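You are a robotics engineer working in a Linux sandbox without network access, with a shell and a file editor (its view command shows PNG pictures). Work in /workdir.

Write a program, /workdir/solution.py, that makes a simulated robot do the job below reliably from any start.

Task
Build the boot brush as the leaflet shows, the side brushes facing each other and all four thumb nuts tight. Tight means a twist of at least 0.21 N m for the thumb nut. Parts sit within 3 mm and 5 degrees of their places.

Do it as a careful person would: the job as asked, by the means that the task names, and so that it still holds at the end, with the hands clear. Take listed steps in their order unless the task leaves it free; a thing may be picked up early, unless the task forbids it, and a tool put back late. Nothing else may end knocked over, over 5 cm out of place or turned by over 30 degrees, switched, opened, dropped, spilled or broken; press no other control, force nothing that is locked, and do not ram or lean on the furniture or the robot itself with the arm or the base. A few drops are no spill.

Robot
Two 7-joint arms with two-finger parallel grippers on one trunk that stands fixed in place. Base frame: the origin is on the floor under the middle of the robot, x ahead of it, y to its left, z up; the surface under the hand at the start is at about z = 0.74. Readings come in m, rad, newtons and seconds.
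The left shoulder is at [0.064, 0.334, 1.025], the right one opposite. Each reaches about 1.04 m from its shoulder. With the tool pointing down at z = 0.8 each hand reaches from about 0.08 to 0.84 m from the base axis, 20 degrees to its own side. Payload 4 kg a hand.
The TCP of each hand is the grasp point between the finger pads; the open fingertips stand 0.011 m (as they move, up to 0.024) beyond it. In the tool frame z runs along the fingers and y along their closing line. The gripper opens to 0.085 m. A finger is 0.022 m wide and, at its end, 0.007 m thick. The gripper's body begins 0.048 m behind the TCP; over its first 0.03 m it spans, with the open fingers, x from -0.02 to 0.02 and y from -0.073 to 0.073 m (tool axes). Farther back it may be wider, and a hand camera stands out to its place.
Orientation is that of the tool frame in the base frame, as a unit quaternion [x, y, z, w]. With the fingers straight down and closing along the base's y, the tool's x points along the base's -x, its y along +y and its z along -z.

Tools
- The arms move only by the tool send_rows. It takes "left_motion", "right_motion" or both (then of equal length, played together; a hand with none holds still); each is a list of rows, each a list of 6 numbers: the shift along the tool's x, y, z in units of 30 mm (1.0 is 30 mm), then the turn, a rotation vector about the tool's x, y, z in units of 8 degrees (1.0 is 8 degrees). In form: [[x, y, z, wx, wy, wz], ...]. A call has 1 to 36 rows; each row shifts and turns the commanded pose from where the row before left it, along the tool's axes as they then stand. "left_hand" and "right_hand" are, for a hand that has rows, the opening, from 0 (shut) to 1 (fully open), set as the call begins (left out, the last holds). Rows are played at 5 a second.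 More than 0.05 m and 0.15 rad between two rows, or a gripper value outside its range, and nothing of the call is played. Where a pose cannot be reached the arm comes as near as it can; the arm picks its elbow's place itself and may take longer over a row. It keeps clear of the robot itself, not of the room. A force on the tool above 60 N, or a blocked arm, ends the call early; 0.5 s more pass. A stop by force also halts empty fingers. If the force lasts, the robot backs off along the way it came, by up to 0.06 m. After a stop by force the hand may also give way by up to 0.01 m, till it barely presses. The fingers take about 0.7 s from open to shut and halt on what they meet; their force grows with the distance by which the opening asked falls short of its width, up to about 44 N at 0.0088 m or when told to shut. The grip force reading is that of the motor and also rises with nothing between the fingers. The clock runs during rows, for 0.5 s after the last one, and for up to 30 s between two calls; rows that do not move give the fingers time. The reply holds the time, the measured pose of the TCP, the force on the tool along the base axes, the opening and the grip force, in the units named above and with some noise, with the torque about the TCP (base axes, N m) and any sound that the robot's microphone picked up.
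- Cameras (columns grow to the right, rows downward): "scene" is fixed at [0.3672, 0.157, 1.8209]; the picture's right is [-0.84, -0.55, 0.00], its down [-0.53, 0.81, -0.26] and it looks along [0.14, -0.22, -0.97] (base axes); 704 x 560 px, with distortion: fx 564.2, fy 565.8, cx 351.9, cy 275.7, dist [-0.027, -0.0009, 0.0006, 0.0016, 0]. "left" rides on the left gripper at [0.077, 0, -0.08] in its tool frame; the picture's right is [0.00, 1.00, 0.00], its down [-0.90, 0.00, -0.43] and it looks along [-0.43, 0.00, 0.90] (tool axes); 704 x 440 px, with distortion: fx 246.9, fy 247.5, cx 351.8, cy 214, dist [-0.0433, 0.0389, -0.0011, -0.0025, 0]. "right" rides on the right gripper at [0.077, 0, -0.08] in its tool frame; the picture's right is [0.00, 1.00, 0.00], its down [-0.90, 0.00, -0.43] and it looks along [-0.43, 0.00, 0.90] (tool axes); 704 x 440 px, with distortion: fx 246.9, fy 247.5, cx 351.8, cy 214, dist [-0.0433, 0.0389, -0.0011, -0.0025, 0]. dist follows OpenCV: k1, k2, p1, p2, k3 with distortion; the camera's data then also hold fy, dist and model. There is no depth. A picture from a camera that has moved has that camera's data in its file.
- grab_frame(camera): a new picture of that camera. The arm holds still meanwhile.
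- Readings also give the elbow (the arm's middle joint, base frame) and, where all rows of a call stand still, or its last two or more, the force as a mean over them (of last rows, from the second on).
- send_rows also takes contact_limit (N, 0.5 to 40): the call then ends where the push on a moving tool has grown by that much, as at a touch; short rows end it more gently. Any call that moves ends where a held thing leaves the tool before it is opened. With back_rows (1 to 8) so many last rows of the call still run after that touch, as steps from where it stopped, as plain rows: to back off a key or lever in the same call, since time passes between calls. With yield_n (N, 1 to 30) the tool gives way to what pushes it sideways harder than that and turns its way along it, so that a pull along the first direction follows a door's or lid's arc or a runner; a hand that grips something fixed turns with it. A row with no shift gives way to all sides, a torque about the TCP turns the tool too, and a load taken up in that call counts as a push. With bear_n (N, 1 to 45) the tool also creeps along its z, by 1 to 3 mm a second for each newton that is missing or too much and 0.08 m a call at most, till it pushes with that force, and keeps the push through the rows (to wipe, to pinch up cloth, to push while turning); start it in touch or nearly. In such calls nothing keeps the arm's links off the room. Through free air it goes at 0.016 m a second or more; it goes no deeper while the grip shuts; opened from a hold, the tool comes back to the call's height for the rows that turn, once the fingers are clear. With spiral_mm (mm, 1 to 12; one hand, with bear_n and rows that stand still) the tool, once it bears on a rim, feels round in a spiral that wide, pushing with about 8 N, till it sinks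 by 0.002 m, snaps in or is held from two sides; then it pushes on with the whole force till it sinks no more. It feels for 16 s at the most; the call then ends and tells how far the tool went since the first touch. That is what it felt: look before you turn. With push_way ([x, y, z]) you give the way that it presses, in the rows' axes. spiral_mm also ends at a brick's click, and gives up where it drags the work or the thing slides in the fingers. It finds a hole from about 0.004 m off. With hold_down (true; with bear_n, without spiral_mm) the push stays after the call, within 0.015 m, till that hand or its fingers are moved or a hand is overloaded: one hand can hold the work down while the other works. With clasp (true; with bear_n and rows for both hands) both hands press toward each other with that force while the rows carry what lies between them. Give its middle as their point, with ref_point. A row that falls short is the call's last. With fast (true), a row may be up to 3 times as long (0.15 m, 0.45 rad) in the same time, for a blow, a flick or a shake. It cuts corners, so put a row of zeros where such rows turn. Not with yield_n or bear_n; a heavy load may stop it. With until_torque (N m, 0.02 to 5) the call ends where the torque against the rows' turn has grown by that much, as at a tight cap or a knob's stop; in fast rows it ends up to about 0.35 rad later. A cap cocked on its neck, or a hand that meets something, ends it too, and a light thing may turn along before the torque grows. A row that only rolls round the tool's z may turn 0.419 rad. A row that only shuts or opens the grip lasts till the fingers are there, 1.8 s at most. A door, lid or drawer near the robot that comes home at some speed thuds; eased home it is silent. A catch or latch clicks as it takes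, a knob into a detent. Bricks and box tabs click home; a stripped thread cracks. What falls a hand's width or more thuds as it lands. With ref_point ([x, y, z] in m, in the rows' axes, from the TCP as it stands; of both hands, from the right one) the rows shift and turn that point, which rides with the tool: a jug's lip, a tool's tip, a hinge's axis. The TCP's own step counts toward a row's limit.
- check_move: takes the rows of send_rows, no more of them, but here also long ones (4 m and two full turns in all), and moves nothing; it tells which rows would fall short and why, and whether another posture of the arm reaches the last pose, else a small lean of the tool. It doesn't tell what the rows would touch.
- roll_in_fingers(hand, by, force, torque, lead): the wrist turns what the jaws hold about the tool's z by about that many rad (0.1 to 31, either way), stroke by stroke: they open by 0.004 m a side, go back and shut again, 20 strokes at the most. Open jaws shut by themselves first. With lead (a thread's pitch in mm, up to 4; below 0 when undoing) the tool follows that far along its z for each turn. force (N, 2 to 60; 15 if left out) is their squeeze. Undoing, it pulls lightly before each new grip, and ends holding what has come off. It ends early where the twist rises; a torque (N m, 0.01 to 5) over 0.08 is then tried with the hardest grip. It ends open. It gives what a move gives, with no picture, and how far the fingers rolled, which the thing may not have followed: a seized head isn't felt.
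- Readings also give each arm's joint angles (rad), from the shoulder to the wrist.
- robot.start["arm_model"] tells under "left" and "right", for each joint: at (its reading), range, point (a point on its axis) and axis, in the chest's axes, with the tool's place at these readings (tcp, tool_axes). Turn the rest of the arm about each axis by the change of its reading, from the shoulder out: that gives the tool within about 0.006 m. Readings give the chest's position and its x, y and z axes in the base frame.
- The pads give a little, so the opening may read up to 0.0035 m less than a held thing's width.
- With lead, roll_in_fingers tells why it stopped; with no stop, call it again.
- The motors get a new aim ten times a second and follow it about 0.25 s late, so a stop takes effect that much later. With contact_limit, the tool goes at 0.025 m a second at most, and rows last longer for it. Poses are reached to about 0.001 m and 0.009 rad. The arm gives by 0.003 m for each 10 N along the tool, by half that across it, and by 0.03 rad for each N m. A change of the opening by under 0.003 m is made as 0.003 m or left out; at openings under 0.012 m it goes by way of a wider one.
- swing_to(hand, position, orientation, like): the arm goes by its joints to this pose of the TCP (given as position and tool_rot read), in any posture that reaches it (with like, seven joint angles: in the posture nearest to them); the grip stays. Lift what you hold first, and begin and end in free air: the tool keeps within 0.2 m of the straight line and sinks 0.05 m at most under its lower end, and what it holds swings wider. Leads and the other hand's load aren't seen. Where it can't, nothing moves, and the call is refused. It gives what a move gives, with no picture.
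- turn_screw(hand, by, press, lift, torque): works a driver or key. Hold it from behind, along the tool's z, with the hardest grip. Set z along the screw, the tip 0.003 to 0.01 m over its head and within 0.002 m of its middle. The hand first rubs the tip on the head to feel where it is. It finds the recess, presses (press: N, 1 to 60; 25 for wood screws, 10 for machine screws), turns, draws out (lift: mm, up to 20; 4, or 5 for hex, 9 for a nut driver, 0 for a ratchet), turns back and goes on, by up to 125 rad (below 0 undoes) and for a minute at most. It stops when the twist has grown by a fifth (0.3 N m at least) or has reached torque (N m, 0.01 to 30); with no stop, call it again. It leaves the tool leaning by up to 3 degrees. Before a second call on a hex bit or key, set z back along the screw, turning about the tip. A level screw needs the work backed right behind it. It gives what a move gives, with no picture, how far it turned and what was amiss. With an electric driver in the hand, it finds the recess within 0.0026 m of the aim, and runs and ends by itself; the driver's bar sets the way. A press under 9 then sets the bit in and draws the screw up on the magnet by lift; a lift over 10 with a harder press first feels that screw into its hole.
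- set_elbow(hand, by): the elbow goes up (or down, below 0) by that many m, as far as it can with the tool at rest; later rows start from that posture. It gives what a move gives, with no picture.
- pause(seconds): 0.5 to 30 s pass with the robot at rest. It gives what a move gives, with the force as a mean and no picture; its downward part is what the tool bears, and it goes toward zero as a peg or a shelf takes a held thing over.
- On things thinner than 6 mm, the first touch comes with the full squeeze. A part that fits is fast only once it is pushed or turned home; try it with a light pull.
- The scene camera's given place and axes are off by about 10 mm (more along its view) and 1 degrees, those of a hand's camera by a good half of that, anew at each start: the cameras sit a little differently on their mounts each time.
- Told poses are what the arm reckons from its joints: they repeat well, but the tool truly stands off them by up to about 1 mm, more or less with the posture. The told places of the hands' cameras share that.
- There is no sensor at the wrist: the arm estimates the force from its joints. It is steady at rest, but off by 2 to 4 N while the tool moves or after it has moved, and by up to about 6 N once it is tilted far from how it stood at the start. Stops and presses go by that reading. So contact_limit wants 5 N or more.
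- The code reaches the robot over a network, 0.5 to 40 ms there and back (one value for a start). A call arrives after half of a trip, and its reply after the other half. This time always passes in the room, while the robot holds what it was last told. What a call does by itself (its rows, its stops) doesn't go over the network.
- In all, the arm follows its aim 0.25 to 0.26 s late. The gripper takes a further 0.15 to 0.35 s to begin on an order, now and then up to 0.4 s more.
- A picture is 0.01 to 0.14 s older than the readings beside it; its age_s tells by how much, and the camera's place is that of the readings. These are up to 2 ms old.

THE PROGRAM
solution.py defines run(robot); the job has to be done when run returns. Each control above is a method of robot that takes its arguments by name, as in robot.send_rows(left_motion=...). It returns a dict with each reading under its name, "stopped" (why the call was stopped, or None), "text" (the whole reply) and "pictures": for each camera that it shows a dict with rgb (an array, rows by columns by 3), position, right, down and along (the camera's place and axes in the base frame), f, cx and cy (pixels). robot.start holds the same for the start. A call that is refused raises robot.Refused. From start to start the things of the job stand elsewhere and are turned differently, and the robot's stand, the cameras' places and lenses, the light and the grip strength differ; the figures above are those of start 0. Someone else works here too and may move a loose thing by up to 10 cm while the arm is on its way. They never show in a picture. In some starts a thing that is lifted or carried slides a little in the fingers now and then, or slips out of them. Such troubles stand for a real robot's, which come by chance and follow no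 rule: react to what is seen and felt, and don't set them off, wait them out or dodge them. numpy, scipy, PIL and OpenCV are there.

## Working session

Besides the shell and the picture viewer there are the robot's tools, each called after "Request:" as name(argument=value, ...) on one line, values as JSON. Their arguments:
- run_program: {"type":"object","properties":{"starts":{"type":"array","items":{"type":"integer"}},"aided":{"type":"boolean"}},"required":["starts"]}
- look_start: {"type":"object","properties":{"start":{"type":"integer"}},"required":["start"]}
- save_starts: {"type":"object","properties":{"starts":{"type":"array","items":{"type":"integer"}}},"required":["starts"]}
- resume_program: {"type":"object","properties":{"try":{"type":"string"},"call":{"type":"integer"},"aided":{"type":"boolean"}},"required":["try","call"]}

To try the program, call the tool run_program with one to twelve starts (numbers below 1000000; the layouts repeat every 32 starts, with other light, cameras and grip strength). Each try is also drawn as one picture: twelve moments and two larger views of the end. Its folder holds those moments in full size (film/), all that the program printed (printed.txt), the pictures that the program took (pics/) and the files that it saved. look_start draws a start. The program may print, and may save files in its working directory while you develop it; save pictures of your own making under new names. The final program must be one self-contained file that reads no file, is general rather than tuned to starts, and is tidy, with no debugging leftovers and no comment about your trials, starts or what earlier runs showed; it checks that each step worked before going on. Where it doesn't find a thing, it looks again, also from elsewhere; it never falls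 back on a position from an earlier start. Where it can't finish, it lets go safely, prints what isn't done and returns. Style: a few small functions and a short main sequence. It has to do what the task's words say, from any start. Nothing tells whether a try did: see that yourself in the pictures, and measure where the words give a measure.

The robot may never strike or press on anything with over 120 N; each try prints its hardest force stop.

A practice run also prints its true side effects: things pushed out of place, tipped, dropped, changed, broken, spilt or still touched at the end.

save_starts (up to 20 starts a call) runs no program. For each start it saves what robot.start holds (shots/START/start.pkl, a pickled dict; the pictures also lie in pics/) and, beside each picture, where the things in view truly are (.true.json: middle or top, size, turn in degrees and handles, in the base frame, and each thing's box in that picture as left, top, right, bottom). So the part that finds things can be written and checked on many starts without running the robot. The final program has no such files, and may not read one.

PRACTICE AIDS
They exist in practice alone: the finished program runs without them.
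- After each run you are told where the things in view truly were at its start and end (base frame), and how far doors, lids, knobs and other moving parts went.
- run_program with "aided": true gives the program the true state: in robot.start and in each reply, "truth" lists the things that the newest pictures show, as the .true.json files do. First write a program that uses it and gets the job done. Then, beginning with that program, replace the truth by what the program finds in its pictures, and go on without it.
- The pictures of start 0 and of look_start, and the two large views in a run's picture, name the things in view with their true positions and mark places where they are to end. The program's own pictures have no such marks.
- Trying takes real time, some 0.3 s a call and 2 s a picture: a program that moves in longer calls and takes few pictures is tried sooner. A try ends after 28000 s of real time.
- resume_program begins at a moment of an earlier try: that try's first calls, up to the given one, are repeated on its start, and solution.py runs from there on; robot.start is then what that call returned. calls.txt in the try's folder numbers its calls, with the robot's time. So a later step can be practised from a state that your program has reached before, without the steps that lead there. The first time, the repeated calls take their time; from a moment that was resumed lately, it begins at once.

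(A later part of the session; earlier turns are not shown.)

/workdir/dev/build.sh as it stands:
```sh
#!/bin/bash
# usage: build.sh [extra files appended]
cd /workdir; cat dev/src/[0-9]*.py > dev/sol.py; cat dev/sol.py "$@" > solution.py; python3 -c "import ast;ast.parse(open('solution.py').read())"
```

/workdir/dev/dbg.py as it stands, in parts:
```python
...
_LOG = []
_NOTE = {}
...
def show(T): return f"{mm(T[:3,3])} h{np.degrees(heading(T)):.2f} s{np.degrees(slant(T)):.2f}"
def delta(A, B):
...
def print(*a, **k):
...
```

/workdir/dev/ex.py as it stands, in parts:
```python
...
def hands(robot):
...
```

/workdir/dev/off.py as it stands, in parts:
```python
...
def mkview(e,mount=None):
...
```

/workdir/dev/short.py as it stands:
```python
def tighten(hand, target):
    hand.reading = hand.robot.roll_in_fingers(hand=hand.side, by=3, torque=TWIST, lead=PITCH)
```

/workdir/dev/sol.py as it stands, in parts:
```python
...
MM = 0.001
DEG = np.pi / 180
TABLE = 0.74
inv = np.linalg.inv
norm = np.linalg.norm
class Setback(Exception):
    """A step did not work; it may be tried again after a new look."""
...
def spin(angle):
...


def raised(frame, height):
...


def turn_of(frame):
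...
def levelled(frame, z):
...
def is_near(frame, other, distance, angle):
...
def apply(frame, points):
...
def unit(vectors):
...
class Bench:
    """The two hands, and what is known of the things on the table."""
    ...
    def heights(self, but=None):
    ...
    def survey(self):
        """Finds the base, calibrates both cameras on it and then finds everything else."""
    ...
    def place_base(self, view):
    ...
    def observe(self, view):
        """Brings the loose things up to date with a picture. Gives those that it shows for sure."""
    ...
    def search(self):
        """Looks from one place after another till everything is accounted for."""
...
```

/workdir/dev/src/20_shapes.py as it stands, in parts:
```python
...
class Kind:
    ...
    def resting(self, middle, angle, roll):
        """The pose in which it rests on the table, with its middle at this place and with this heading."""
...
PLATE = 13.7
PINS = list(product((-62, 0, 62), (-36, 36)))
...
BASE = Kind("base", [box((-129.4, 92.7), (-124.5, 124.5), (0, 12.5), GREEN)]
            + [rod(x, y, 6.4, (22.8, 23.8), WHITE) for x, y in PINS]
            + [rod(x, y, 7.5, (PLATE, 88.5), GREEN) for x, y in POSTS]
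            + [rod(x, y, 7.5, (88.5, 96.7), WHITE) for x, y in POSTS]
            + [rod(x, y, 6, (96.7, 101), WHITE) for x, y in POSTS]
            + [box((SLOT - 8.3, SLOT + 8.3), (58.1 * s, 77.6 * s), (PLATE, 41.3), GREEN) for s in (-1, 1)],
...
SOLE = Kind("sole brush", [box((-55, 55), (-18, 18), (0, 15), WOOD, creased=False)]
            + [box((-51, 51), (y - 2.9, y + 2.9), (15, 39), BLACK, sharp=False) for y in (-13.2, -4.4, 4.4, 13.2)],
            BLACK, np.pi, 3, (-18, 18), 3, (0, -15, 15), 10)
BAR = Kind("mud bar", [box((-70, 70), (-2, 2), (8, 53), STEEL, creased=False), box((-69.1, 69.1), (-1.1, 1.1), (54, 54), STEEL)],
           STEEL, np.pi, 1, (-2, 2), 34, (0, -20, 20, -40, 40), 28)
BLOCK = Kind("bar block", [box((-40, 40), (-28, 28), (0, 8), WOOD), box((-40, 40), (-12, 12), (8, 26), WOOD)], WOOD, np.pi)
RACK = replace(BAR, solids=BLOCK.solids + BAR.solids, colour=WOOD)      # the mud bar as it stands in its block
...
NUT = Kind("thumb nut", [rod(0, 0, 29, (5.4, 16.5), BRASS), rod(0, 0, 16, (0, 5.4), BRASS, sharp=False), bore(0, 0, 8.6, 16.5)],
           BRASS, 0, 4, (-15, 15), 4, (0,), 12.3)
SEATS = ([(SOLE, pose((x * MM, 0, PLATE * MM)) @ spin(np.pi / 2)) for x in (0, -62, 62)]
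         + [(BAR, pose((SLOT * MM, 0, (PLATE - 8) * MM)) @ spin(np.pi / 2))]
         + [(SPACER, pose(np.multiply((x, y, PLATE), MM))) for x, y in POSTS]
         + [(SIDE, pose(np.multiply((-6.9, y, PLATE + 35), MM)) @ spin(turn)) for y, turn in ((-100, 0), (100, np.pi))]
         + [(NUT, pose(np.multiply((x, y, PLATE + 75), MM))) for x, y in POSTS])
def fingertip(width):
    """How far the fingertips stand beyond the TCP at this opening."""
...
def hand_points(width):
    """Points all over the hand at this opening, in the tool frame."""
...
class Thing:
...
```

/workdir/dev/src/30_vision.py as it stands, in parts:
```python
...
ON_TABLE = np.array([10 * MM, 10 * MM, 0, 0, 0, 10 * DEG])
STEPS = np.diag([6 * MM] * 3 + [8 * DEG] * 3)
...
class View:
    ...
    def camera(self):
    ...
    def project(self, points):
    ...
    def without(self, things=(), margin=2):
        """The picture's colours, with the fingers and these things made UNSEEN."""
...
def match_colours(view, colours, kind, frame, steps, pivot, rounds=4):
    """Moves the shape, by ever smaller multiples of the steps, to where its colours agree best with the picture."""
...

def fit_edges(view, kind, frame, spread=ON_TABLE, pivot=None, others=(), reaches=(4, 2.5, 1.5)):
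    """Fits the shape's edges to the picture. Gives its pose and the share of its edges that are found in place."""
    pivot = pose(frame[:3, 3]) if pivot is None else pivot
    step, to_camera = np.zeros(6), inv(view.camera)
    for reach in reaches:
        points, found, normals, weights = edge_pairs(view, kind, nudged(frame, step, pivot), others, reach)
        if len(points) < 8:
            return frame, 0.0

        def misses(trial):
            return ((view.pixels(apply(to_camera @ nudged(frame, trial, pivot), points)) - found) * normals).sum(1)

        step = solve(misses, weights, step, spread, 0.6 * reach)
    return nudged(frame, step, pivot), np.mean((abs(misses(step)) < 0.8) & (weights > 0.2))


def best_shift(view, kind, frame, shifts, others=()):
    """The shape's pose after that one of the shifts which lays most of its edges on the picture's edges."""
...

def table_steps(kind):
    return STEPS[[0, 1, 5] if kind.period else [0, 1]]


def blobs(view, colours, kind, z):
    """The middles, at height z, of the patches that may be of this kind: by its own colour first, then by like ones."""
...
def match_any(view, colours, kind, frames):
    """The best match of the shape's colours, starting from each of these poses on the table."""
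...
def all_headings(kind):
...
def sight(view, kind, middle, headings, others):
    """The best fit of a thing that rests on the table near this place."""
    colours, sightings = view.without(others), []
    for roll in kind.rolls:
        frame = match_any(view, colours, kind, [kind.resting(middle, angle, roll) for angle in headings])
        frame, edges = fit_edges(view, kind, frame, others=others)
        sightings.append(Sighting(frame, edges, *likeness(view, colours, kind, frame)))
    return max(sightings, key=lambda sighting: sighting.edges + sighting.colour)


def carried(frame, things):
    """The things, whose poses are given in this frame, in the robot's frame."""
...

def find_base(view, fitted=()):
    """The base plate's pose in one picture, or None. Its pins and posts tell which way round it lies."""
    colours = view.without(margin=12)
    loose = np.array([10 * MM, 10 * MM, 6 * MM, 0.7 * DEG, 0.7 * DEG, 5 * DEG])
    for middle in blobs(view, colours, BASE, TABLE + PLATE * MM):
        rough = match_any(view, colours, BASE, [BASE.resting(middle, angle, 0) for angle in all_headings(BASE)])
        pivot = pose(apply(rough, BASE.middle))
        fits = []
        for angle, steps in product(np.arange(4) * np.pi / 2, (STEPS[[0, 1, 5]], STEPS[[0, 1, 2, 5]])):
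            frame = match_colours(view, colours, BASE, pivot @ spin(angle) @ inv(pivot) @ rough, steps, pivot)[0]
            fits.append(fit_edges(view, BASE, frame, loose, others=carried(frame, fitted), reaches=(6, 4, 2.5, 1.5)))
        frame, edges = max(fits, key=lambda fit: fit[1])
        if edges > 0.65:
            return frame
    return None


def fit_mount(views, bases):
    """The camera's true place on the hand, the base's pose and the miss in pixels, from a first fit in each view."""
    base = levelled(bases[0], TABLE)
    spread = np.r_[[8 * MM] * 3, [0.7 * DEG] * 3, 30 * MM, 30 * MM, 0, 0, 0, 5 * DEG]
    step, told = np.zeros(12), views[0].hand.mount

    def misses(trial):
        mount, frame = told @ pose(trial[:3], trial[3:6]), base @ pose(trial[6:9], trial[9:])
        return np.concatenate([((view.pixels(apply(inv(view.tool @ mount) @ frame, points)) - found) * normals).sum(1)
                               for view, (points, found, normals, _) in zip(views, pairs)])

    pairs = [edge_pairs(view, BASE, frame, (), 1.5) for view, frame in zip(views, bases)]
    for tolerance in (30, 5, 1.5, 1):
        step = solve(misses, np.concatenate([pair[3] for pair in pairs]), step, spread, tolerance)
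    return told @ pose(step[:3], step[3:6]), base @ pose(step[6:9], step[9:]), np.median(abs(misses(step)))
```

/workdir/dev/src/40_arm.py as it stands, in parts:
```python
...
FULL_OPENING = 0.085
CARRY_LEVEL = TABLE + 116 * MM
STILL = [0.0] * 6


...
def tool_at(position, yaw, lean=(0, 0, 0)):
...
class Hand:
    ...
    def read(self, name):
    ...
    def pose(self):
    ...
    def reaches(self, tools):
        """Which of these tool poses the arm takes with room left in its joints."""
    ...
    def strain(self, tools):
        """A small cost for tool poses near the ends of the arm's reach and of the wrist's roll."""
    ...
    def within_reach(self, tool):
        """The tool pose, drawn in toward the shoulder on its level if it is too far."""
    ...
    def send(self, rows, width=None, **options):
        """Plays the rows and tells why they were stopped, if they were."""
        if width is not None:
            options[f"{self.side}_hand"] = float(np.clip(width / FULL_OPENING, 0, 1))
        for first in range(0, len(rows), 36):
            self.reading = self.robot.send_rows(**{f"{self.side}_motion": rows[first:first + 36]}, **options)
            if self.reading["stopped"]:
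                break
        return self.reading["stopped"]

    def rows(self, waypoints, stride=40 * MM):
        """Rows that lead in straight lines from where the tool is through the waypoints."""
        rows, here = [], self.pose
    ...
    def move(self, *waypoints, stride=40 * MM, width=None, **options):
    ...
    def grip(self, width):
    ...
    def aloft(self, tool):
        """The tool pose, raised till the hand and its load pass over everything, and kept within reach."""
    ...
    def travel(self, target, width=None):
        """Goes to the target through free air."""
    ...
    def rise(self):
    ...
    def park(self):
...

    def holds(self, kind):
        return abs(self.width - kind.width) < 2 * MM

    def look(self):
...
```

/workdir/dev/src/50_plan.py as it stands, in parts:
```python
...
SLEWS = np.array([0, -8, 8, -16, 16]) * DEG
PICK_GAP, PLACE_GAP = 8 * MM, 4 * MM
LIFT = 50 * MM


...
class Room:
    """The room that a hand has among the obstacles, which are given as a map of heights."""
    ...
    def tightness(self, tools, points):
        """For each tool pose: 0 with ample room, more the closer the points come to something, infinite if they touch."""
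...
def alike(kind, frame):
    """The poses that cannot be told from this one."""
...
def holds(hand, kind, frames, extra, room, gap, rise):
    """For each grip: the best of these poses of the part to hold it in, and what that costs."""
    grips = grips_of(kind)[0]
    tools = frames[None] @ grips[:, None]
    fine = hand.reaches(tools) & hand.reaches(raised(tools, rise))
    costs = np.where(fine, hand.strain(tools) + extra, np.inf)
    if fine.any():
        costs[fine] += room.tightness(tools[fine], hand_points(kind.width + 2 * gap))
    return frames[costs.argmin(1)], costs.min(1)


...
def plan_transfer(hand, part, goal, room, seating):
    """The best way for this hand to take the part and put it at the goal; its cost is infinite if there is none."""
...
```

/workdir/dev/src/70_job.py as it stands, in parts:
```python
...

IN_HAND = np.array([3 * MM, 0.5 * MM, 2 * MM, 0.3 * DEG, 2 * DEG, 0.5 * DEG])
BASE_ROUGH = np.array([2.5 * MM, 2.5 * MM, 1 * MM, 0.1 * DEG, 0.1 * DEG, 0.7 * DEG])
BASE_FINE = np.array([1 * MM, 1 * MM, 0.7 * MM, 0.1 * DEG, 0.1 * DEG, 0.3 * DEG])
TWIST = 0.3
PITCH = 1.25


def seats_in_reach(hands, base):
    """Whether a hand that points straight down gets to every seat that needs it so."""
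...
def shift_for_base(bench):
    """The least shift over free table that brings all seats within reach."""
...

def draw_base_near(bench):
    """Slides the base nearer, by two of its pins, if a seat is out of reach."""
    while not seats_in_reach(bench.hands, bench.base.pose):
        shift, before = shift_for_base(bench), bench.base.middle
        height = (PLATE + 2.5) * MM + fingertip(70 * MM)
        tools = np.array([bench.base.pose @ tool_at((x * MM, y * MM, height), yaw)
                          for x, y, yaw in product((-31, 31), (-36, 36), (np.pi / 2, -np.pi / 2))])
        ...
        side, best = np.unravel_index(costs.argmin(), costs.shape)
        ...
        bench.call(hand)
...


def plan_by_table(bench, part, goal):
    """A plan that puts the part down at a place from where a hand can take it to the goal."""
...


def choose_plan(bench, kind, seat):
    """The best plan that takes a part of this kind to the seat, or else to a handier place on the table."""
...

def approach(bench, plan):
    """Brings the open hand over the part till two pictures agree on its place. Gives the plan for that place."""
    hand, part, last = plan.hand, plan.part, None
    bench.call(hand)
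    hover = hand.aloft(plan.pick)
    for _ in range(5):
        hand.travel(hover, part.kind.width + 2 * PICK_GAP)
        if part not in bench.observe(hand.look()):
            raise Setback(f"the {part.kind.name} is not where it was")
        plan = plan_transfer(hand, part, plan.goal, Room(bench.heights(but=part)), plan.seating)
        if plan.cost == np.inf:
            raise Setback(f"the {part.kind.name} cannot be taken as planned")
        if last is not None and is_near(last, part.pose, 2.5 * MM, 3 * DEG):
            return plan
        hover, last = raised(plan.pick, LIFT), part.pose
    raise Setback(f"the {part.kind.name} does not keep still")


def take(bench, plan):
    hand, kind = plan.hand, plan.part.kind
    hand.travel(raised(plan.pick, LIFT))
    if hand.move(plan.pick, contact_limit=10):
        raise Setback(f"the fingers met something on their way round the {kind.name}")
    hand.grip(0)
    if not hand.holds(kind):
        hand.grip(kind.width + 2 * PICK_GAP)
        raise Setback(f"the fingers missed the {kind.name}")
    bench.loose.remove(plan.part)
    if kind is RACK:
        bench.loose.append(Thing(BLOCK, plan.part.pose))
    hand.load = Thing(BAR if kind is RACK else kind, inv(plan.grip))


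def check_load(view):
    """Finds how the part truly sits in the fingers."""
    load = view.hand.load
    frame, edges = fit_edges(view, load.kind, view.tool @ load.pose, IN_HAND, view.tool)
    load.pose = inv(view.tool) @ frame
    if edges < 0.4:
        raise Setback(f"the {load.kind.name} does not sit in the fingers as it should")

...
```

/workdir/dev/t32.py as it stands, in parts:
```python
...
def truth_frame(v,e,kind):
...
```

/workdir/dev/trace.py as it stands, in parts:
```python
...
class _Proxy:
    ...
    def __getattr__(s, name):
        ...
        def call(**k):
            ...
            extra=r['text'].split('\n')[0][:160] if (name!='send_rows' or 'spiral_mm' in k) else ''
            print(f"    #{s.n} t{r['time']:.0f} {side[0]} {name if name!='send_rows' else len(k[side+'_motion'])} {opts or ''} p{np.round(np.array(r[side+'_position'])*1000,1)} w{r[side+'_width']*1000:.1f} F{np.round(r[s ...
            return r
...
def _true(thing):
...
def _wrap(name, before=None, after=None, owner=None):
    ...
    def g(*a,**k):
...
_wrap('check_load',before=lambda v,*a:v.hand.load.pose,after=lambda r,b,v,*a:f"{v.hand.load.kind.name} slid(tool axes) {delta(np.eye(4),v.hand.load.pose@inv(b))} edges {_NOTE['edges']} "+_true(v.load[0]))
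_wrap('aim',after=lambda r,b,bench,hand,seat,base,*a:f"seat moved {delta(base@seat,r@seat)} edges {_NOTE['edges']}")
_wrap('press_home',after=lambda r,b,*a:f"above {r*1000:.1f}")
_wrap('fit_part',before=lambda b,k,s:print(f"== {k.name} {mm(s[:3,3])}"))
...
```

View /tmp/a.png

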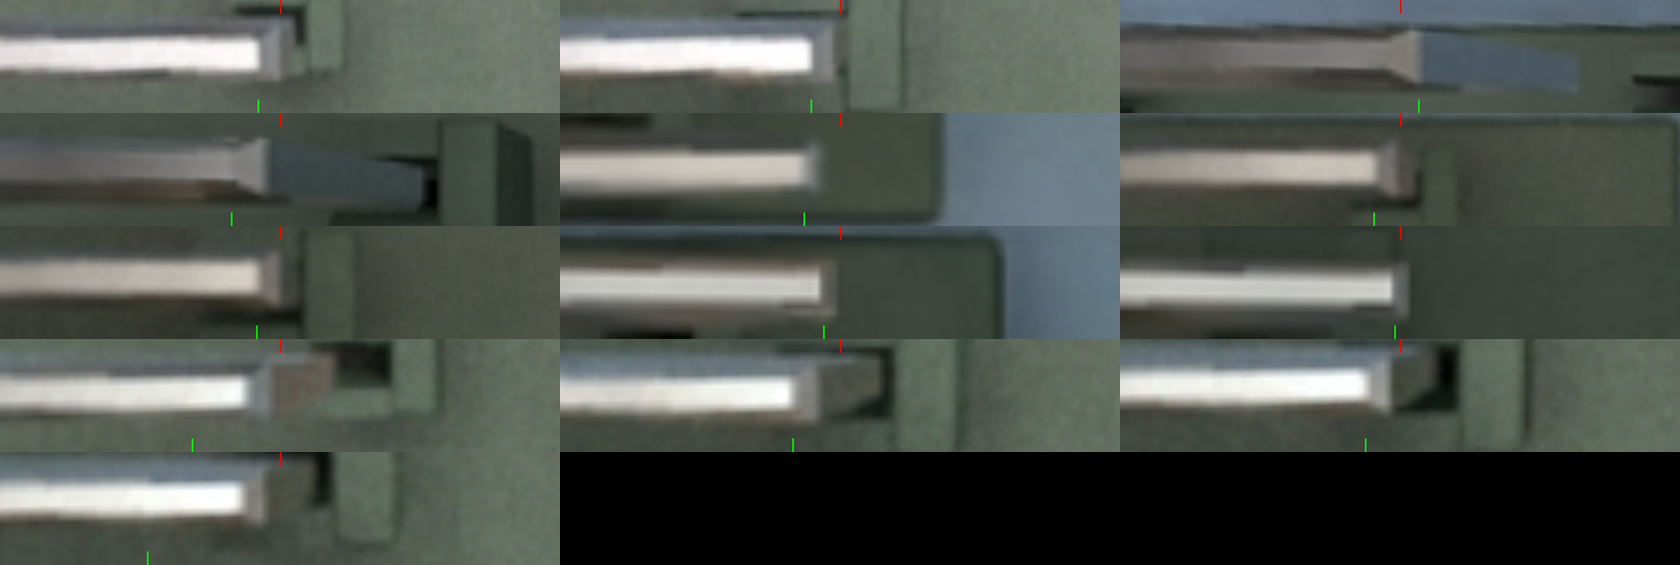

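```bash
cd /workdir; python3 - <<'E'
import re
def sub(p,a,b,cnt=1):
    s=open(p).read(); assert a in s,(p,a); open(p,'w').write(s.replace(a,b,cnt))
V='dev/src/30_vision.py'
sub(V,'''def table_steps(kind):''','''def bar_slide(view, frame):
    """How far the mud bar, seen edge on, lies along itself from this pose: where the bright strip on its edge ends."""
    end = np.sign(apply(inv(frame), view.camera[:3, 3])[0]) * 68.4 * MM
    shifts = np.sign(end) * np.arange(-13, 12, 0.2) * MM
    spots = [view.project(apply(frame, [(end + shift, y * MM, 54 * MM) for shift in shifts])) for y in (-0.6, -0.3, 0, 0.3, 0.6)]
    strip = np.median(cv2.remap(view.rgb, np.float32(spots), None, cv2.INTER_LINEAR), axis=0)
    change = norm(strip - np.median(strip[:15], axis=0), axis=1)
    return shifts[np.argmax(change > 0.3 * change.max())]


def table_steps(kind):''')
sub(V,'''        frame, edges = fit_edges(view, kind, frame, others=others)
        sightings''','''        frame, edges = fit_edges(view, kind, frame, ON_TABLE * (1, 1, 1, 1, 1, kind.period > 0), others=others)
        sightings''')
sub(V,'''def fit_edges(view, kind, frame, spread=ON_TABLE, pivot''','''def fit_edges(view, kind, frame, spread, pivot''')
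s=open(V).read(); a=s.index('def find_base'); b=s.index('def fit_mount')
s=s[:a]+'''def fit_base(view, colours, middle, lift, fitted):
    """The best fit of the base plate near this place and this far over the table. Its pins and posts tell which way it lies."""
    rough = match_any(view, colours, BASE, [raised(BASE.resting(middle, angle, 0), lift) for angle in all_headings(BASE)])
    pivot = pose(apply(rough, BASE.middle))
    loose = np.array([10 * MM, 10 * MM, 6 * MM, 0.7 * DEG, 0.7 * DEG, 5 * DEG])
    fits = []
    for angle, steps in product(np.arange(4) * np.pi / 2, (STEPS[[0, 1, 5]], STEPS[[0, 1, 2, 5]])):
        frame = match_colours(view, colours, BASE, pivot @ spin(angle) @ inv(pivot) @ rough, steps, pivot)[0]
        fits.append(fit_edges(view, BASE, frame, loose, others=carried(frame, fitted), reaches=(6, 4, 2.5, 1.5)))
    return max(fits, key=lambda fit: fit[1])


def find_base(view, fitted=()):
    """The base plate's pose in one picture, or None. To a camera that is not calibrated it may seem too high or too low."""
    colours = view.without(view.load, margin=12)
    best, most = None, 0.65
    for lift in np.array([0, 12, -12, 24, -24]) * MM:
        for middle in blobs(view, colours, BASE, TABLE + PLATE * MM + lift):
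            frame, edges = fit_base(view, colours, middle, lift, fitted)
            if edges > most:
                best, most = frame, edges
        if most > 0.75:
            break
    return best


'''+s[b:]
open(V,'w').write(s)

A='dev/src/40_arm.py'
sub(A,'''            if self.reading["stopped"]:
                break
        return self.reading["stopped"]
''','''            if self.reading["stopped"]:
                break
        if self.load and not self.is_holding():
            raise Setback(f"the {self.load.kind.name} slipped out of the fingers")
        return self.reading["stopped"]
''')
sub(A,'''    def holds(self, kind):
        return abs(self.width - kind.width) < 2 * MM
''','''    def is_holding(self):
        return self.load is not None and self.width > 2 * MM

    def release(self):
        self.load = None
        self.grip(self.width + 2 * PLACE_GAP)
''')
sub(A,'''STILL = [0.0] * 6
''','''PICK_GAP, PLACE_GAP = 8 * MM, 4 * MM
STILL = [0.0] * 6
''')
P='dev/src/50_plan.py'
sub(P,'''PICK_GAP, PLACE_GAP = 8 * MM, 4 * MM
''','')
sub(P,'''    costs = np.where(fine, hand.strain(tools) + extra, np.inf)
''','''    turning = 3 - (tools[..., :3, :3] * hand.pose[:3, :3]).sum((-1, -2))
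    costs = np.where(fine, hand.strain(tools) + extra + 0.02 * turning, np.inf)
''')

J='dev/src/70_job.py'
s=open(J).read()
s=s.replace('IN_HAND = np.array([3 * MM, 0.5 * MM, 2 * MM, 0.3 * DEG, 2 * DEG, 0.5 * DEG])','IN_HAND = np.array([1.5 * MM, 0.5 * MM, 1.5 * MM, 0.3 * DEG, 0.3 * DEG, 0.5 * DEG])').replace('TWIST = 0.3\n','TWIST = 0.35\n')
a=s.index('def draw_base_near'); b=s.index('def plan_by_table')
s=s[:a]+'''def pin_grip(bench, shift):
    """A hand and its pose round a pin that leads the base's middle along the shift, with the fingers closing that way."""
    base, room = bench.base, Room(bench.heights())
    pins = apply(base.pose, [(x * MM, y * MM, (PLATE + 3) * MM + fingertip(6 * MM)) for x, y in PINS])
    leads = unit((pins - base.middle)[:, :2]) @ unit(shift[:2])
    tools = np.array([tool_at(pin, np.arctan2(shift[1], shift[0]) + turn) for pin in pins for turn in (np.pi / 2, -np.pi / 2)])
    costs = room.tightness(tools, hand_points(PIN_OPENING)) - 3 * np.repeat(leads, 2)
    costs = np.array([np.where(hand.reaches(tools) & hand.reaches(pose(shift) @ tools), costs + hand.strain(tools), np.inf)
                      for hand in bench.hands])
    if costs.min() == np.inf:
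        raise Setback("no pin of the base is within reach")
    side, best = np.unravel_index(costs.argmin(), costs.shape)
    return bench.hands[side], tools[best]


def draw_base_near(bench):
    """Slides the base nearer by one of its pins."""
    shift = shift_for_base(bench)
    hand, tool = pin_grip(bench, shift)
    bench.call(hand)
    hand.travel(hand.aloft(tool), PIN_OPENING)
    before = bench.base.pose
    if not bench.place_base(hand.look()) or not is_near(before, bench.base.pose, 5 * MM, 3 * DEG):
        raise Setback("the base is not where it was")
    if hand.move(tool, contact_limit=10):
        raise Setback("the fingers did not get down round the base's pin")
    hand.grip(0)
    hand.move(pose(shift + 10 * MM * unit(shift)) @ tool, stride=4 * MM)
    hand.grip(PIN_OPENING)
    hand.rise()
    if not bench.place_base(hand.look()):
        raise Setback("the base is not to be seen after its move")


'''+s[b:]
s=s.replace('PITCH = 1.25\n','PITCH = 1.25\nPIN_OPENING = 24 * MM\n')
a=s.index('def approach')
s=s[:a]+'''def approach(bench, plan):
    """Brings the open hand over the part till a picture shows it right below. Gives the plan for that place."""
    hand, part = plan.hand, plan.part
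    bench.call(hand)
    hover = hand.aloft(plan.pick)
    for _ in range(5):
        hand.travel(hover, part.kind.width + 2 * PICK_GAP)
        if part not in bench.observe(hand.look()):
            raise Setback(f"the {part.kind.name} is not where it was")
        plan = plan_transfer(hand, part, plan.goal, Room(bench.heights(but=part)), plan.seating)
        if plan.cost == np.inf:
            raise Setback(f"the {part.kind.name} cannot be taken as planned")
        hover = raised(plan.pick, LIFT)
        if is_near(hand.pose, hover, 7 * MM, 20 * DEG):
            return plan
    raise Setback(f"the {part.kind.name} does not keep still")


def take(bench, plan):
    hand, kind = plan.hand, plan.part.kind
    hand.move(raised(plan.pick, LIFT))
    if hand.move(plan.pick, contact_limit=10):
        raise Setback(f"the fingers met something on their way round the {kind.name}")
    hand.grip(0)
    if abs(hand.width - kind.width) > 2 * MM:
        hand.grip(kind.width + 2 * PICK_GAP)
        raise Setback(f"the fingers missed the {kind.name}")
    bench.loose.remove(plan.part)
    if kind is RACK:
        bench.loose.append(Thing(BLOCK, plan.part.pose))
    hand.load = Thing(BAR if kind is RACK else kind, inv(plan.grip))


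def check_load(view):
    """Finds how the part truly sits in the fingers; it may have slid along their faces."""
    load, frame = view.hand.load, view.load[0].pose
    if load.kind is BAR:
        frame = frame @ pose((bar_slide(view, frame), 0, 0))
    else:
        slides = [view.tool[:3, :3] @ (x * MM, 0, z * MM) for x, z in product(np.arange(-9, 9.1, 0.6), repeat=2)]
        frame, edges = fit_edges(view, load.kind, best_shift(view, load.kind, frame, slides), IN_HAND, view.tool, reaches=(2, 1.5))
        if edges < 0.4:
            raise Setback(f"the {load.kind.name} does not sit in the fingers as it should")
    load.pose = inv(view.tool) @ frame


def refit_base(bench, view, base, seat, spread, reaches):
    """The base's pose as this picture shows it, near the seat above all."""
    others = carried(base, bench.fitted) + bench.loose + view.load
    base, edges = fit_edges(view, BASE, base, spread, pose((base @ seat)[:3, 3]), others, reaches)
    if edges < 0.4:
        raise Setback("the base is not where it was")
    return base


def aim(bench, hand, base, seat, spread, reaches):
    """Fits the held part and the base to one picture. Gives the base's pose as this hand sees it from here."""
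    view = hand.look()
    check_load(view)
    return refit_base(bench, view, base, seat, spread, reaches)


def press_down(hand, target):
    """Lowers the held part till it bears on something. Gives how far it stays above the target."""
    hand.move(raised(target, -10 * MM), stride=3 * MM, contact_limit=8 if hand.load.kind is NUT else 16)
    return hand.pose[2, 3] - target[2, 3]


def press_home(hand, target):
    """Lowers the held part onto its pins, posts or slots, and feels for them if it lands on top. Tells whether it went home."""
    home = (5.5 if hand.load.kind is SOLE else 10) * MM
    hand.move(raised(target, (hand.load.kind.entry + 8) * MM))
    if press_down(hand, target) < home:
        return True
    hand.send([STILL] * 5, bear_n=12, spiral_mm=4, push_way=(-hand.pose[2, :3]).tolist())
    return press_down(hand, raised(hand.pose, target[2, 3] - hand.pose[2, 3])) < home


def tighten(hand, grip):
    """Takes the nut anew, round its middle, and turns it down its post till it is tight. The grip is that at its seat."""
    hand.move(raised(grip, 7 * MM))
    for _ in range(4):
        hand.reading = hand.robot.roll_in_fingers(hand=hand.side, by=31, torque=TWIST, lead=PITCH)
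        if hand.reading["stopped"]:
            break


def check_seat(bench, view, base, part):
    """Whether the picture shows the part on its seat."""
    base = refit_base(bench, view, base, part.pose, BASE_ROUGH, (3, 1.5))
    return True


def insert(bench, plan, seat):
    hand, base, kind = plan.hand, bench.base.pose, plan.hand.load.kind
    seat = min(alike(kind, seat), key=lambda frame: norm(turn_of(inv(base @ frame) @ plan.goal)))
    hand.travel(hand.aloft(raised(base @ seat @ plan.grip, (kind.entry + 30) * MM)))
    base = aim(bench, hand, base, seat, BASE_ROUGH, (5, 3, 1.5))
    bench.base.pose = levelled(base, TABLE)
    for _ in range(3):
        hand.travel(raised(base @ seat @ inv(hand.load.pose), (kind.entry + 11) * MM))
        base = aim(bench, hand, base, seat, BASE_FINE, (2.5, 1.5))
        if press_home(hand, base @ seat @ inv(hand.load.pose)):
            break
    else:
        raise Setback(f"the {kind.name} does not go home")
    hand.release()
    if kind is NUT:
        tighten(hand, base @ seat @ plan.grip)
    hand.rise()
    part = Thing(kind, seat)
    if not check_seat(bench, hand.look(), base, part):
        raise Setback(f"the {kind.name} is not on its seat")
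    bench.fitted.append(part)


def put_down(bench, hand, goal):
    """Stands the held part on the table."""
    kind, target = hand.load.kind, goal @ inv(hand.load.pose)
    hand.travel(raised(target, 25 * MM))
    hand.move(raised(target, -8 * MM), stride=3 * MM, contact_limit=7)
    hand.release()
    bench.loose.append(Thing(kind, goal))
    hand.rise()


def recover(bench):
    """Frees the hands after a setback and looks for whatever is no longer accounted for."""
    for hand in bench.hands:
        if hand.load and not hand.is_holding():
            lost, hand.load = hand.load, None
            find_fallen(bench, hand, Thing(lost.kind, hand.pose @ lost.pose))
        if hand.pose[2, 3] < 1:
            hand.rise()
            if not hand.load:
                hand.grip(FULL_OPENING)
                bench.observe(hand.look())
    bench.search()


def fit_part(bench, kind, seat):
    """Gets one part onto its seat, by way of the table where need be, and tries again after a setback."""
    plan = None
    for _ in range(8):
        try:
            if not seats_in_reach(bench.hands, bench.base.pose) and not bench.fitted:
                draw_base_near(bench)
                continue
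            if not (plan and plan.hand.load):
                plan = approach(bench, choose_plan(bench, kind, seat))
                take(bench, plan)
            if plan.seating:
                return insert(bench, plan, seat)
            put_down(bench, plan.hand, plan.goal)
        except Setback as setback:
            print(f"Setback: {setback}.")
            recover(bench)
    raise Setback(f"a {kind.name} could not be fitted")


def run(robot):
    bench = Bench(robot)
    try:
        bench.survey()
        bench.search()
        for kind, seat in SEATS:
            fit_part(bench, kind, seat)
        print("The boot brush is built.")
    except Setback as setback:
        print(f"Not done: {setback}.")
    for hand in bench.hands:
        hand.park()
'''
open(J,'w').write(s)

T='dev/trace.py'
sub(T,"('STOP '+r['stopped']) if r['stopped'] else ''","('STOP '+r['stopped'][:50]) if r['stopped'] else ''")
sub(T,"""_wrap('aim',after=lambda r,b,bench,hand,seat,base,*a:""","""_wrap('refit_base',after=lambda r,b,bench,view,base,seat,*a:""")
sub(T,"""_wrap('press_home',after=lambda r,b,*a:f"above {r*1000:.1f}")""","""_wrap('press_down',after=lambda r,b,*a:f"above {r*1000:.1f}")
def _cs(bench,view,base,part):
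    _LOG[view.index]['seat']=(base,part.kind.name,part.pose,[(t.kind.name,t.pose) for t in bench.fitted])
_wrap('check_seat',before=_cs,after=lambda r,b,bench,view,base,part:f"{r} "+_true(Thing(part.kind,base@part.pose)))
_wrap('draw_base_near',after=lambda r,b,bench:show(bench.base.pose))""")
sub(T,"""slid(tool axes) {delta(np.eye(4),v.hand.load.pose@inv(b))} edges {_NOTE['edges']} \"""","""slid(tool axes) {delta(np.eye(4),v.hand.load.pose@inv(b))} edges {_NOTE.get('edges')} \"""")
open('dev/short.py','w').write('''def tighten(hand, grip):
    hand.move(raised(grip, 7 * MM))
    hand.reading = hand.robot.roll_in_fingers(hand=hand.side, by=3, torque=TWIST, lead=PITCH)
''')
open('dev/stub.py','w').write('''def ring(bench, hand, place):
    """Views of a place from all round."""
    views = []
    for h in (hand, bench.hands[hand is bench.hands[0]]):
        bench.call(h)
        for yaw in np.arange(4) * np.pi / 2 + (h is not hand) * np.pi / 4:
            tool = tool_at((*place[:2], TABLE + 0.15), yaw) @ pose((0.01, 0, 0))
            tool = h.within_reach(tool)
            if h.reaches(tool):
                h.travel(tool, FULL_OPENING)
                views.append(h.look())
    return views
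def note_state(bench, views, lost):
    for v in views:
        _LOG[v.index]['fall'] = dict(kind=lost.kind.name, pose=lost.pose, base=bench.base.pose, fitted=[(t.kind.name, t.pose) for t in bench.fitted],
                                     loose=[(t.kind.name, t.pose) for t in bench.loose], n=views[0].index)
def find_fallen(bench, hand, lost):
    print("FALLEN", lost.kind.name, show(lost.pose), "base", show(bench.base.pose))
    hand.rise()
    views = ring(bench, hand, lost.middle)
    note_state(bench, views, lost)
    print("   now", _true(lost))
    raise RuntimeError("fallen")
''')
E
bash dev/build.sh dev/dbg.py dev/stub.py dev/trace.py; cd dev; export OMP_NUM_THREADS=1 OPENBLAS_NUM_THREADS=1; cat > t38.py <<'E'
from t32 import *
for d,k,nm,e,first in H:
    if nm!='mud bar': continue
    v=mkview(e); g,raw=truth_frame(v,e,BAR)
    print(d[-3:],k,[round((bar_slide(v,g@pose((x*MM,0,0)))+x*MM)*1000,1) for x in (-6,0,6)])
L=load('/workdir/runs/021_start209')
for k,e in enumerate(L):
    t0=time.time(); f=find_base(mkview(e)); print(k,e['where'][:40],None if f is None else show(f),round(time.time()-t0,1))
E
python3 t38.py; python3 t25.py; python3 t28.py
```

```text
203 41 [np.float64(0.2), np.float64(0.2), np.float64(-0.0)]
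203 42 [np.float64(-0.4), np.float64(-0.4), np.float64(-0.4)]
204 35 [np.float64(-10.6), np.float64(-10.0), np.float64(3.0)]
204 36 [np.float64(-8.8), np.float64(-7.0), np.float64(0.6)]
205 37 [np.float64(-0.8), np.float64(-0.8), np.float64(-0.8)]
206 36 [np.float64(-11.8), np.float64(-0.0), np.float64(-0.0)]
206 37 [np.float64(-5.6), np.float64(0.2), np.float64(0.2)]
207 32 [np.float64(0.2), np.float64(0.2), np.float64(0.2)]
207 33 [np.float64(1.2), np.float64(1.0), np.float64(1.0)]
211 32 [np.float64(-4.8), np.float64(-0.8), np.float64(-0.8)]
211 33 [np.float64(-1.4), np.float64(-1.6), np.float64(-1.6)]
211 34 [np.float64(0.6), np.float64(-0.4), np.float64(-0.6)]
211 35 [np.float64(-1.0), np.float64(-1.0), np.float64(-1.2)]
0 look<views_from<survey<g [599.32 -23.59 738.42] h-102.72 s0.33 1.0
1 look<views_from<survey<g [599.3  -23.68 741.32] h-102.92 s0.31 1.2
2 look<views_from<survey<g [602.34 -13.48 761.27] h-102.96 s0.69 4.1
3 look<views_from<survey<g [590.69 -12.46 763.19] h-102.80 s0.76 1.0
4 look<calibrate<g<survey [588.72 -27.35 761.95] h-102.82 s0.42 4.9
5 look<calibrate<g<survey [590.   -28.29 762.06] h-102.91 s0.51 2.4
6 look<calibrate<g<survey [590.08 -15.76 761.78] h-102.87 s0.54 2.4
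7 look<calibrate<g<survey [602.85 -15.35 761.99] h-102.89 s0.63 2.4
8 look<calibrate<g<survey [603.94 -27.82 761.62] h-102.92 s0.66 2.4
9 look<calibrate<g<survey [603.48 -27.9  762.94] h-102.96 s0.69 2.0
10 4s missing []  si1 si2 so1 so1 so1 mu1 th1 th1 th0 th0 sp1 sp2 sp0 sp1
17 3s missing []  si1 si2!tilt so1 so1 so0 mu1 th0 th1 th1 th0 sp0 sp0 sp1 sp1
2 4s missing []  si0 si1 so1 so2/2 so3 mu1 th0 th1 th0 th0 sp1 sp0 sp1 sp0
23 4s missing []  si1 si2 so2 so5 so3/4 mu1 th1 th1 th0 th1 sp1 sp1 sp1 sp0
31 4s missing []  si1 si1 so1 so1 so3 mu1 th1 th1 th1 th1 sp2 sp2 sp0 sp0
4 5s missing []  si0 si0 so2/2 so2 so2 mu1 th0 th0 th1 th0 sp8 sp1 sp0 sp0
101 4s missing []  si1 si3 so1 so2 so2/4 mu2 th1 th3 th1 th1 sp4 sp2 sp1 sp1
102 4s missing []  si1 si2 so5 so2 so4/3 mu2 th1 th1 th2 th1 sp1 sp1 sp0 sp1
103 4s missing []  si1 si1 so0 so3/4 so1 mu0 th0 th1 th0 th1 sp0 sp0 sp1 sp1
104 4s missing []  si1 si1 so2 so3/3 so3/2 mu1 th1 th0 th0 th1 sp0 sp1 sp1 sp1
107 3s missing []  si1 si0 so1 so3/2 so4 mu1 th1 th0 th1 th1 sp1 sp1 sp1 sp1
109 4s missing []  si1 si1 so1/2 so1 so1 mu2 th1 th1 th1 th1 sp1 sp1 sp0 sp1
112 4s missing []  si1 si1!tilt so1/2 so2 so2/2 mu0 th2 th1 th1 th1 sp1 sp0 sp0 sp1
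120 5s missing []  si1 si1 so2 so1/2 so2 mu1 th1 th2 th1 th1 sp0 sp1 sp0 sp1
121 4s missing []  si1 si2!tilt so1 so2/4 so3 mu1 th1 th1 th1 th1 sp2 sp1 sp1 sp1
123 4s missing []  si0 si1 so1 so2/3 so1 mu1 th1 th1 th2 th1 sp0 sp1 sp1 sp1
97 3s missing []  si0 si2!tilt so1 so1 so2/2 mu1 th1 th2 th1 th2 sp1 sp2 sp1 sp1
99 3s missing []  si1 si1 so5 so2/3 so2/3 mu1 th1 th1 th1 th1 sp2 sp1 sp1 sp0
10: drag[-25.  10.   0.] sol0 sol0 sol25* sol0 mul0 spr35 spr0 spl0 spr0 sil0 sir0 thl0 thl0 thr0* thl0 thr0
17: drag[-15.   5.   0.] sor0 sol0 sol0 mul15 spr0 spl0 spr0 spr0 sir0 sil15 thr0 thl0 thr0 thr0
2: drag[-20.  50.   0.] sol0 sol0 sol0 mul0 spl0 spl15 spr0 spr15 sil0 sil0 thl0 thr0* thl0 thr0 thr0* thl0
23: sol0 sol0 sor25* sor0 mul0 spl0 spr0 spl0 spr35 sil0 sir0 thl0 thr0 thr0 thr15* thl0
31: sol0 sol0 sol0 mul0 spr0 spr0 spr0 spr35 sil0 sil0 thr0 thr0 thr0 thr15* thl0
4: sol0 sol0 sol15* sol0 mul15 spl0 spr0 spr25 spr25 sir0 sil0 thr0 thr0 thr15* thr0 thr15* thr0
101: sol0 sol0 sol15* sol0 mul0 spl0 spr0 spl25 spr15 sil0 sir0 thr0 thr0 thr15* thr0 thr15* thl0
102: sor0 sol0 sor45* sor0 mul0 spr0 spr0 spr15 spr35 sir0 sil0 thr0 thr0 thr0 thr0
103: sor0 sol0 sol0 mul0 spr0 spr0 spr0 spr0 sir0 sir0 thr0 thr0 thr0 thr15* thr0
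104: drag[-60.  30.   0.] sol0 sol0 sol0 mul35 spl25 spr0 spr0 spr0 sil0 sir0 thr35* thl0 thr0 thr0 thr45* thl0
107: sol0 sol0 sol25* sol0 mul0 spr0 spr0 spr0 spr25 sil0 sil0 thr0 thr0 thr0 thr0* thl0
109: drag[-15.  10.   0.] sol0 sol0 sol0 mul15 spr25 spr0 spr0 spr15 sil0 sir0 thl0 thr0 thr0 thr15* thl0
112: sol0 sol0 sol25* sol0 mul0 spr0 spr0 spl15 spr0 sil0 sir0 thr0 thr0 thr25* thl0 thr15* thl0
120: drag[-55. -20.   0.] sor0 sol0* sor0 sol15* sor0 mul35 spr0 spr0 spr0 spr0 sir0 sir0 thr0 thr0 thr0 thr25* thr0
121: sol0 sol0 sol15* sol0 mul0 spl0 spr0 spr0 spl15 sir0 sil0 thr0 thr0 thr0 thr15* thl0
123: sor0 sol0 sor35* sol0 mul15 spl0 spr0 spr0 spr35 sir0 sil0 thr0 thr0 thr0 thr0* thl0
97: drag[-5.  0.  0.] sol0 sol0 sol0 mul35 spr0 spl25 spr15 spr35 sir0 sil0 thr0 thr0* thl0 thr0 thr0
99: sor0 sol0 sol0 mul25 spr0 spr0 spr0 spr15 sir0 sil0 thr0 thr0 thr0 thr15* thl0
```

```bash
cd /workdir; python3 - <<'E'
def sub(p,a,b,cnt=1):
    s=open(p).read(); assert a in s,(p,a); open(p,'w').write(s.replace(a,b,cnt))
sub('dev/src/30_vision.py','''    change = norm(strip - np.median(strip[:15], axis=0), axis=1)
    return shifts[np.argmax(change > 0.3 * change.max())]''','''    change = norm(strip[4:] - strip[:-4], axis=1)
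    return shifts[3 + np.argmax(change > 0.4 * change.max())]''')
E
bash dev/build.sh dev/dbg.py dev/stub.py dev/trace.py; cd dev; export OMP_NUM_THREADS=1 OPENBLAS_NUM_THREADS=1; sed -i '/^L=load/,$d' t38.py; sed -i 's/\[round(/[float(round(/; s/1000,1) for/1000,1)) for/' t38.py; python3 t38.py
```

```text
203 41 [-0.2, -0.2, -0.2]
203 42 [-0.6, -0.6, -0.6]
204 35 [2.8, 2.8, 2.8]
204 36 [0.4, 0.4, 0.4]
205 37 [-1.4, -1.4, -1.4]
206 36 [-0.4, -0.4, -0.4]
206 37 [-0.2, -0.2, -0.2]
207 32 [-0.0, -0.0, -0.0]
207 33 [0.8, 0.8, 0.8]
211 32 [-1.2, -1.2, -1.2]
211 33 [-2.2, -2.2, -2.2]
211 34 [-1.0, -1.0, -1.0]
211 35 [-1.6, -1.6, -1.6]
```

```bash
cd /workdir; sed -i 's/\* 68.4 \* MM/* 68 * MM/' dev/src/30_vision.py; bash dev/build.sh dev/dbg.py dev/stub.py dev/trace.py
```

```text
(no output)
```

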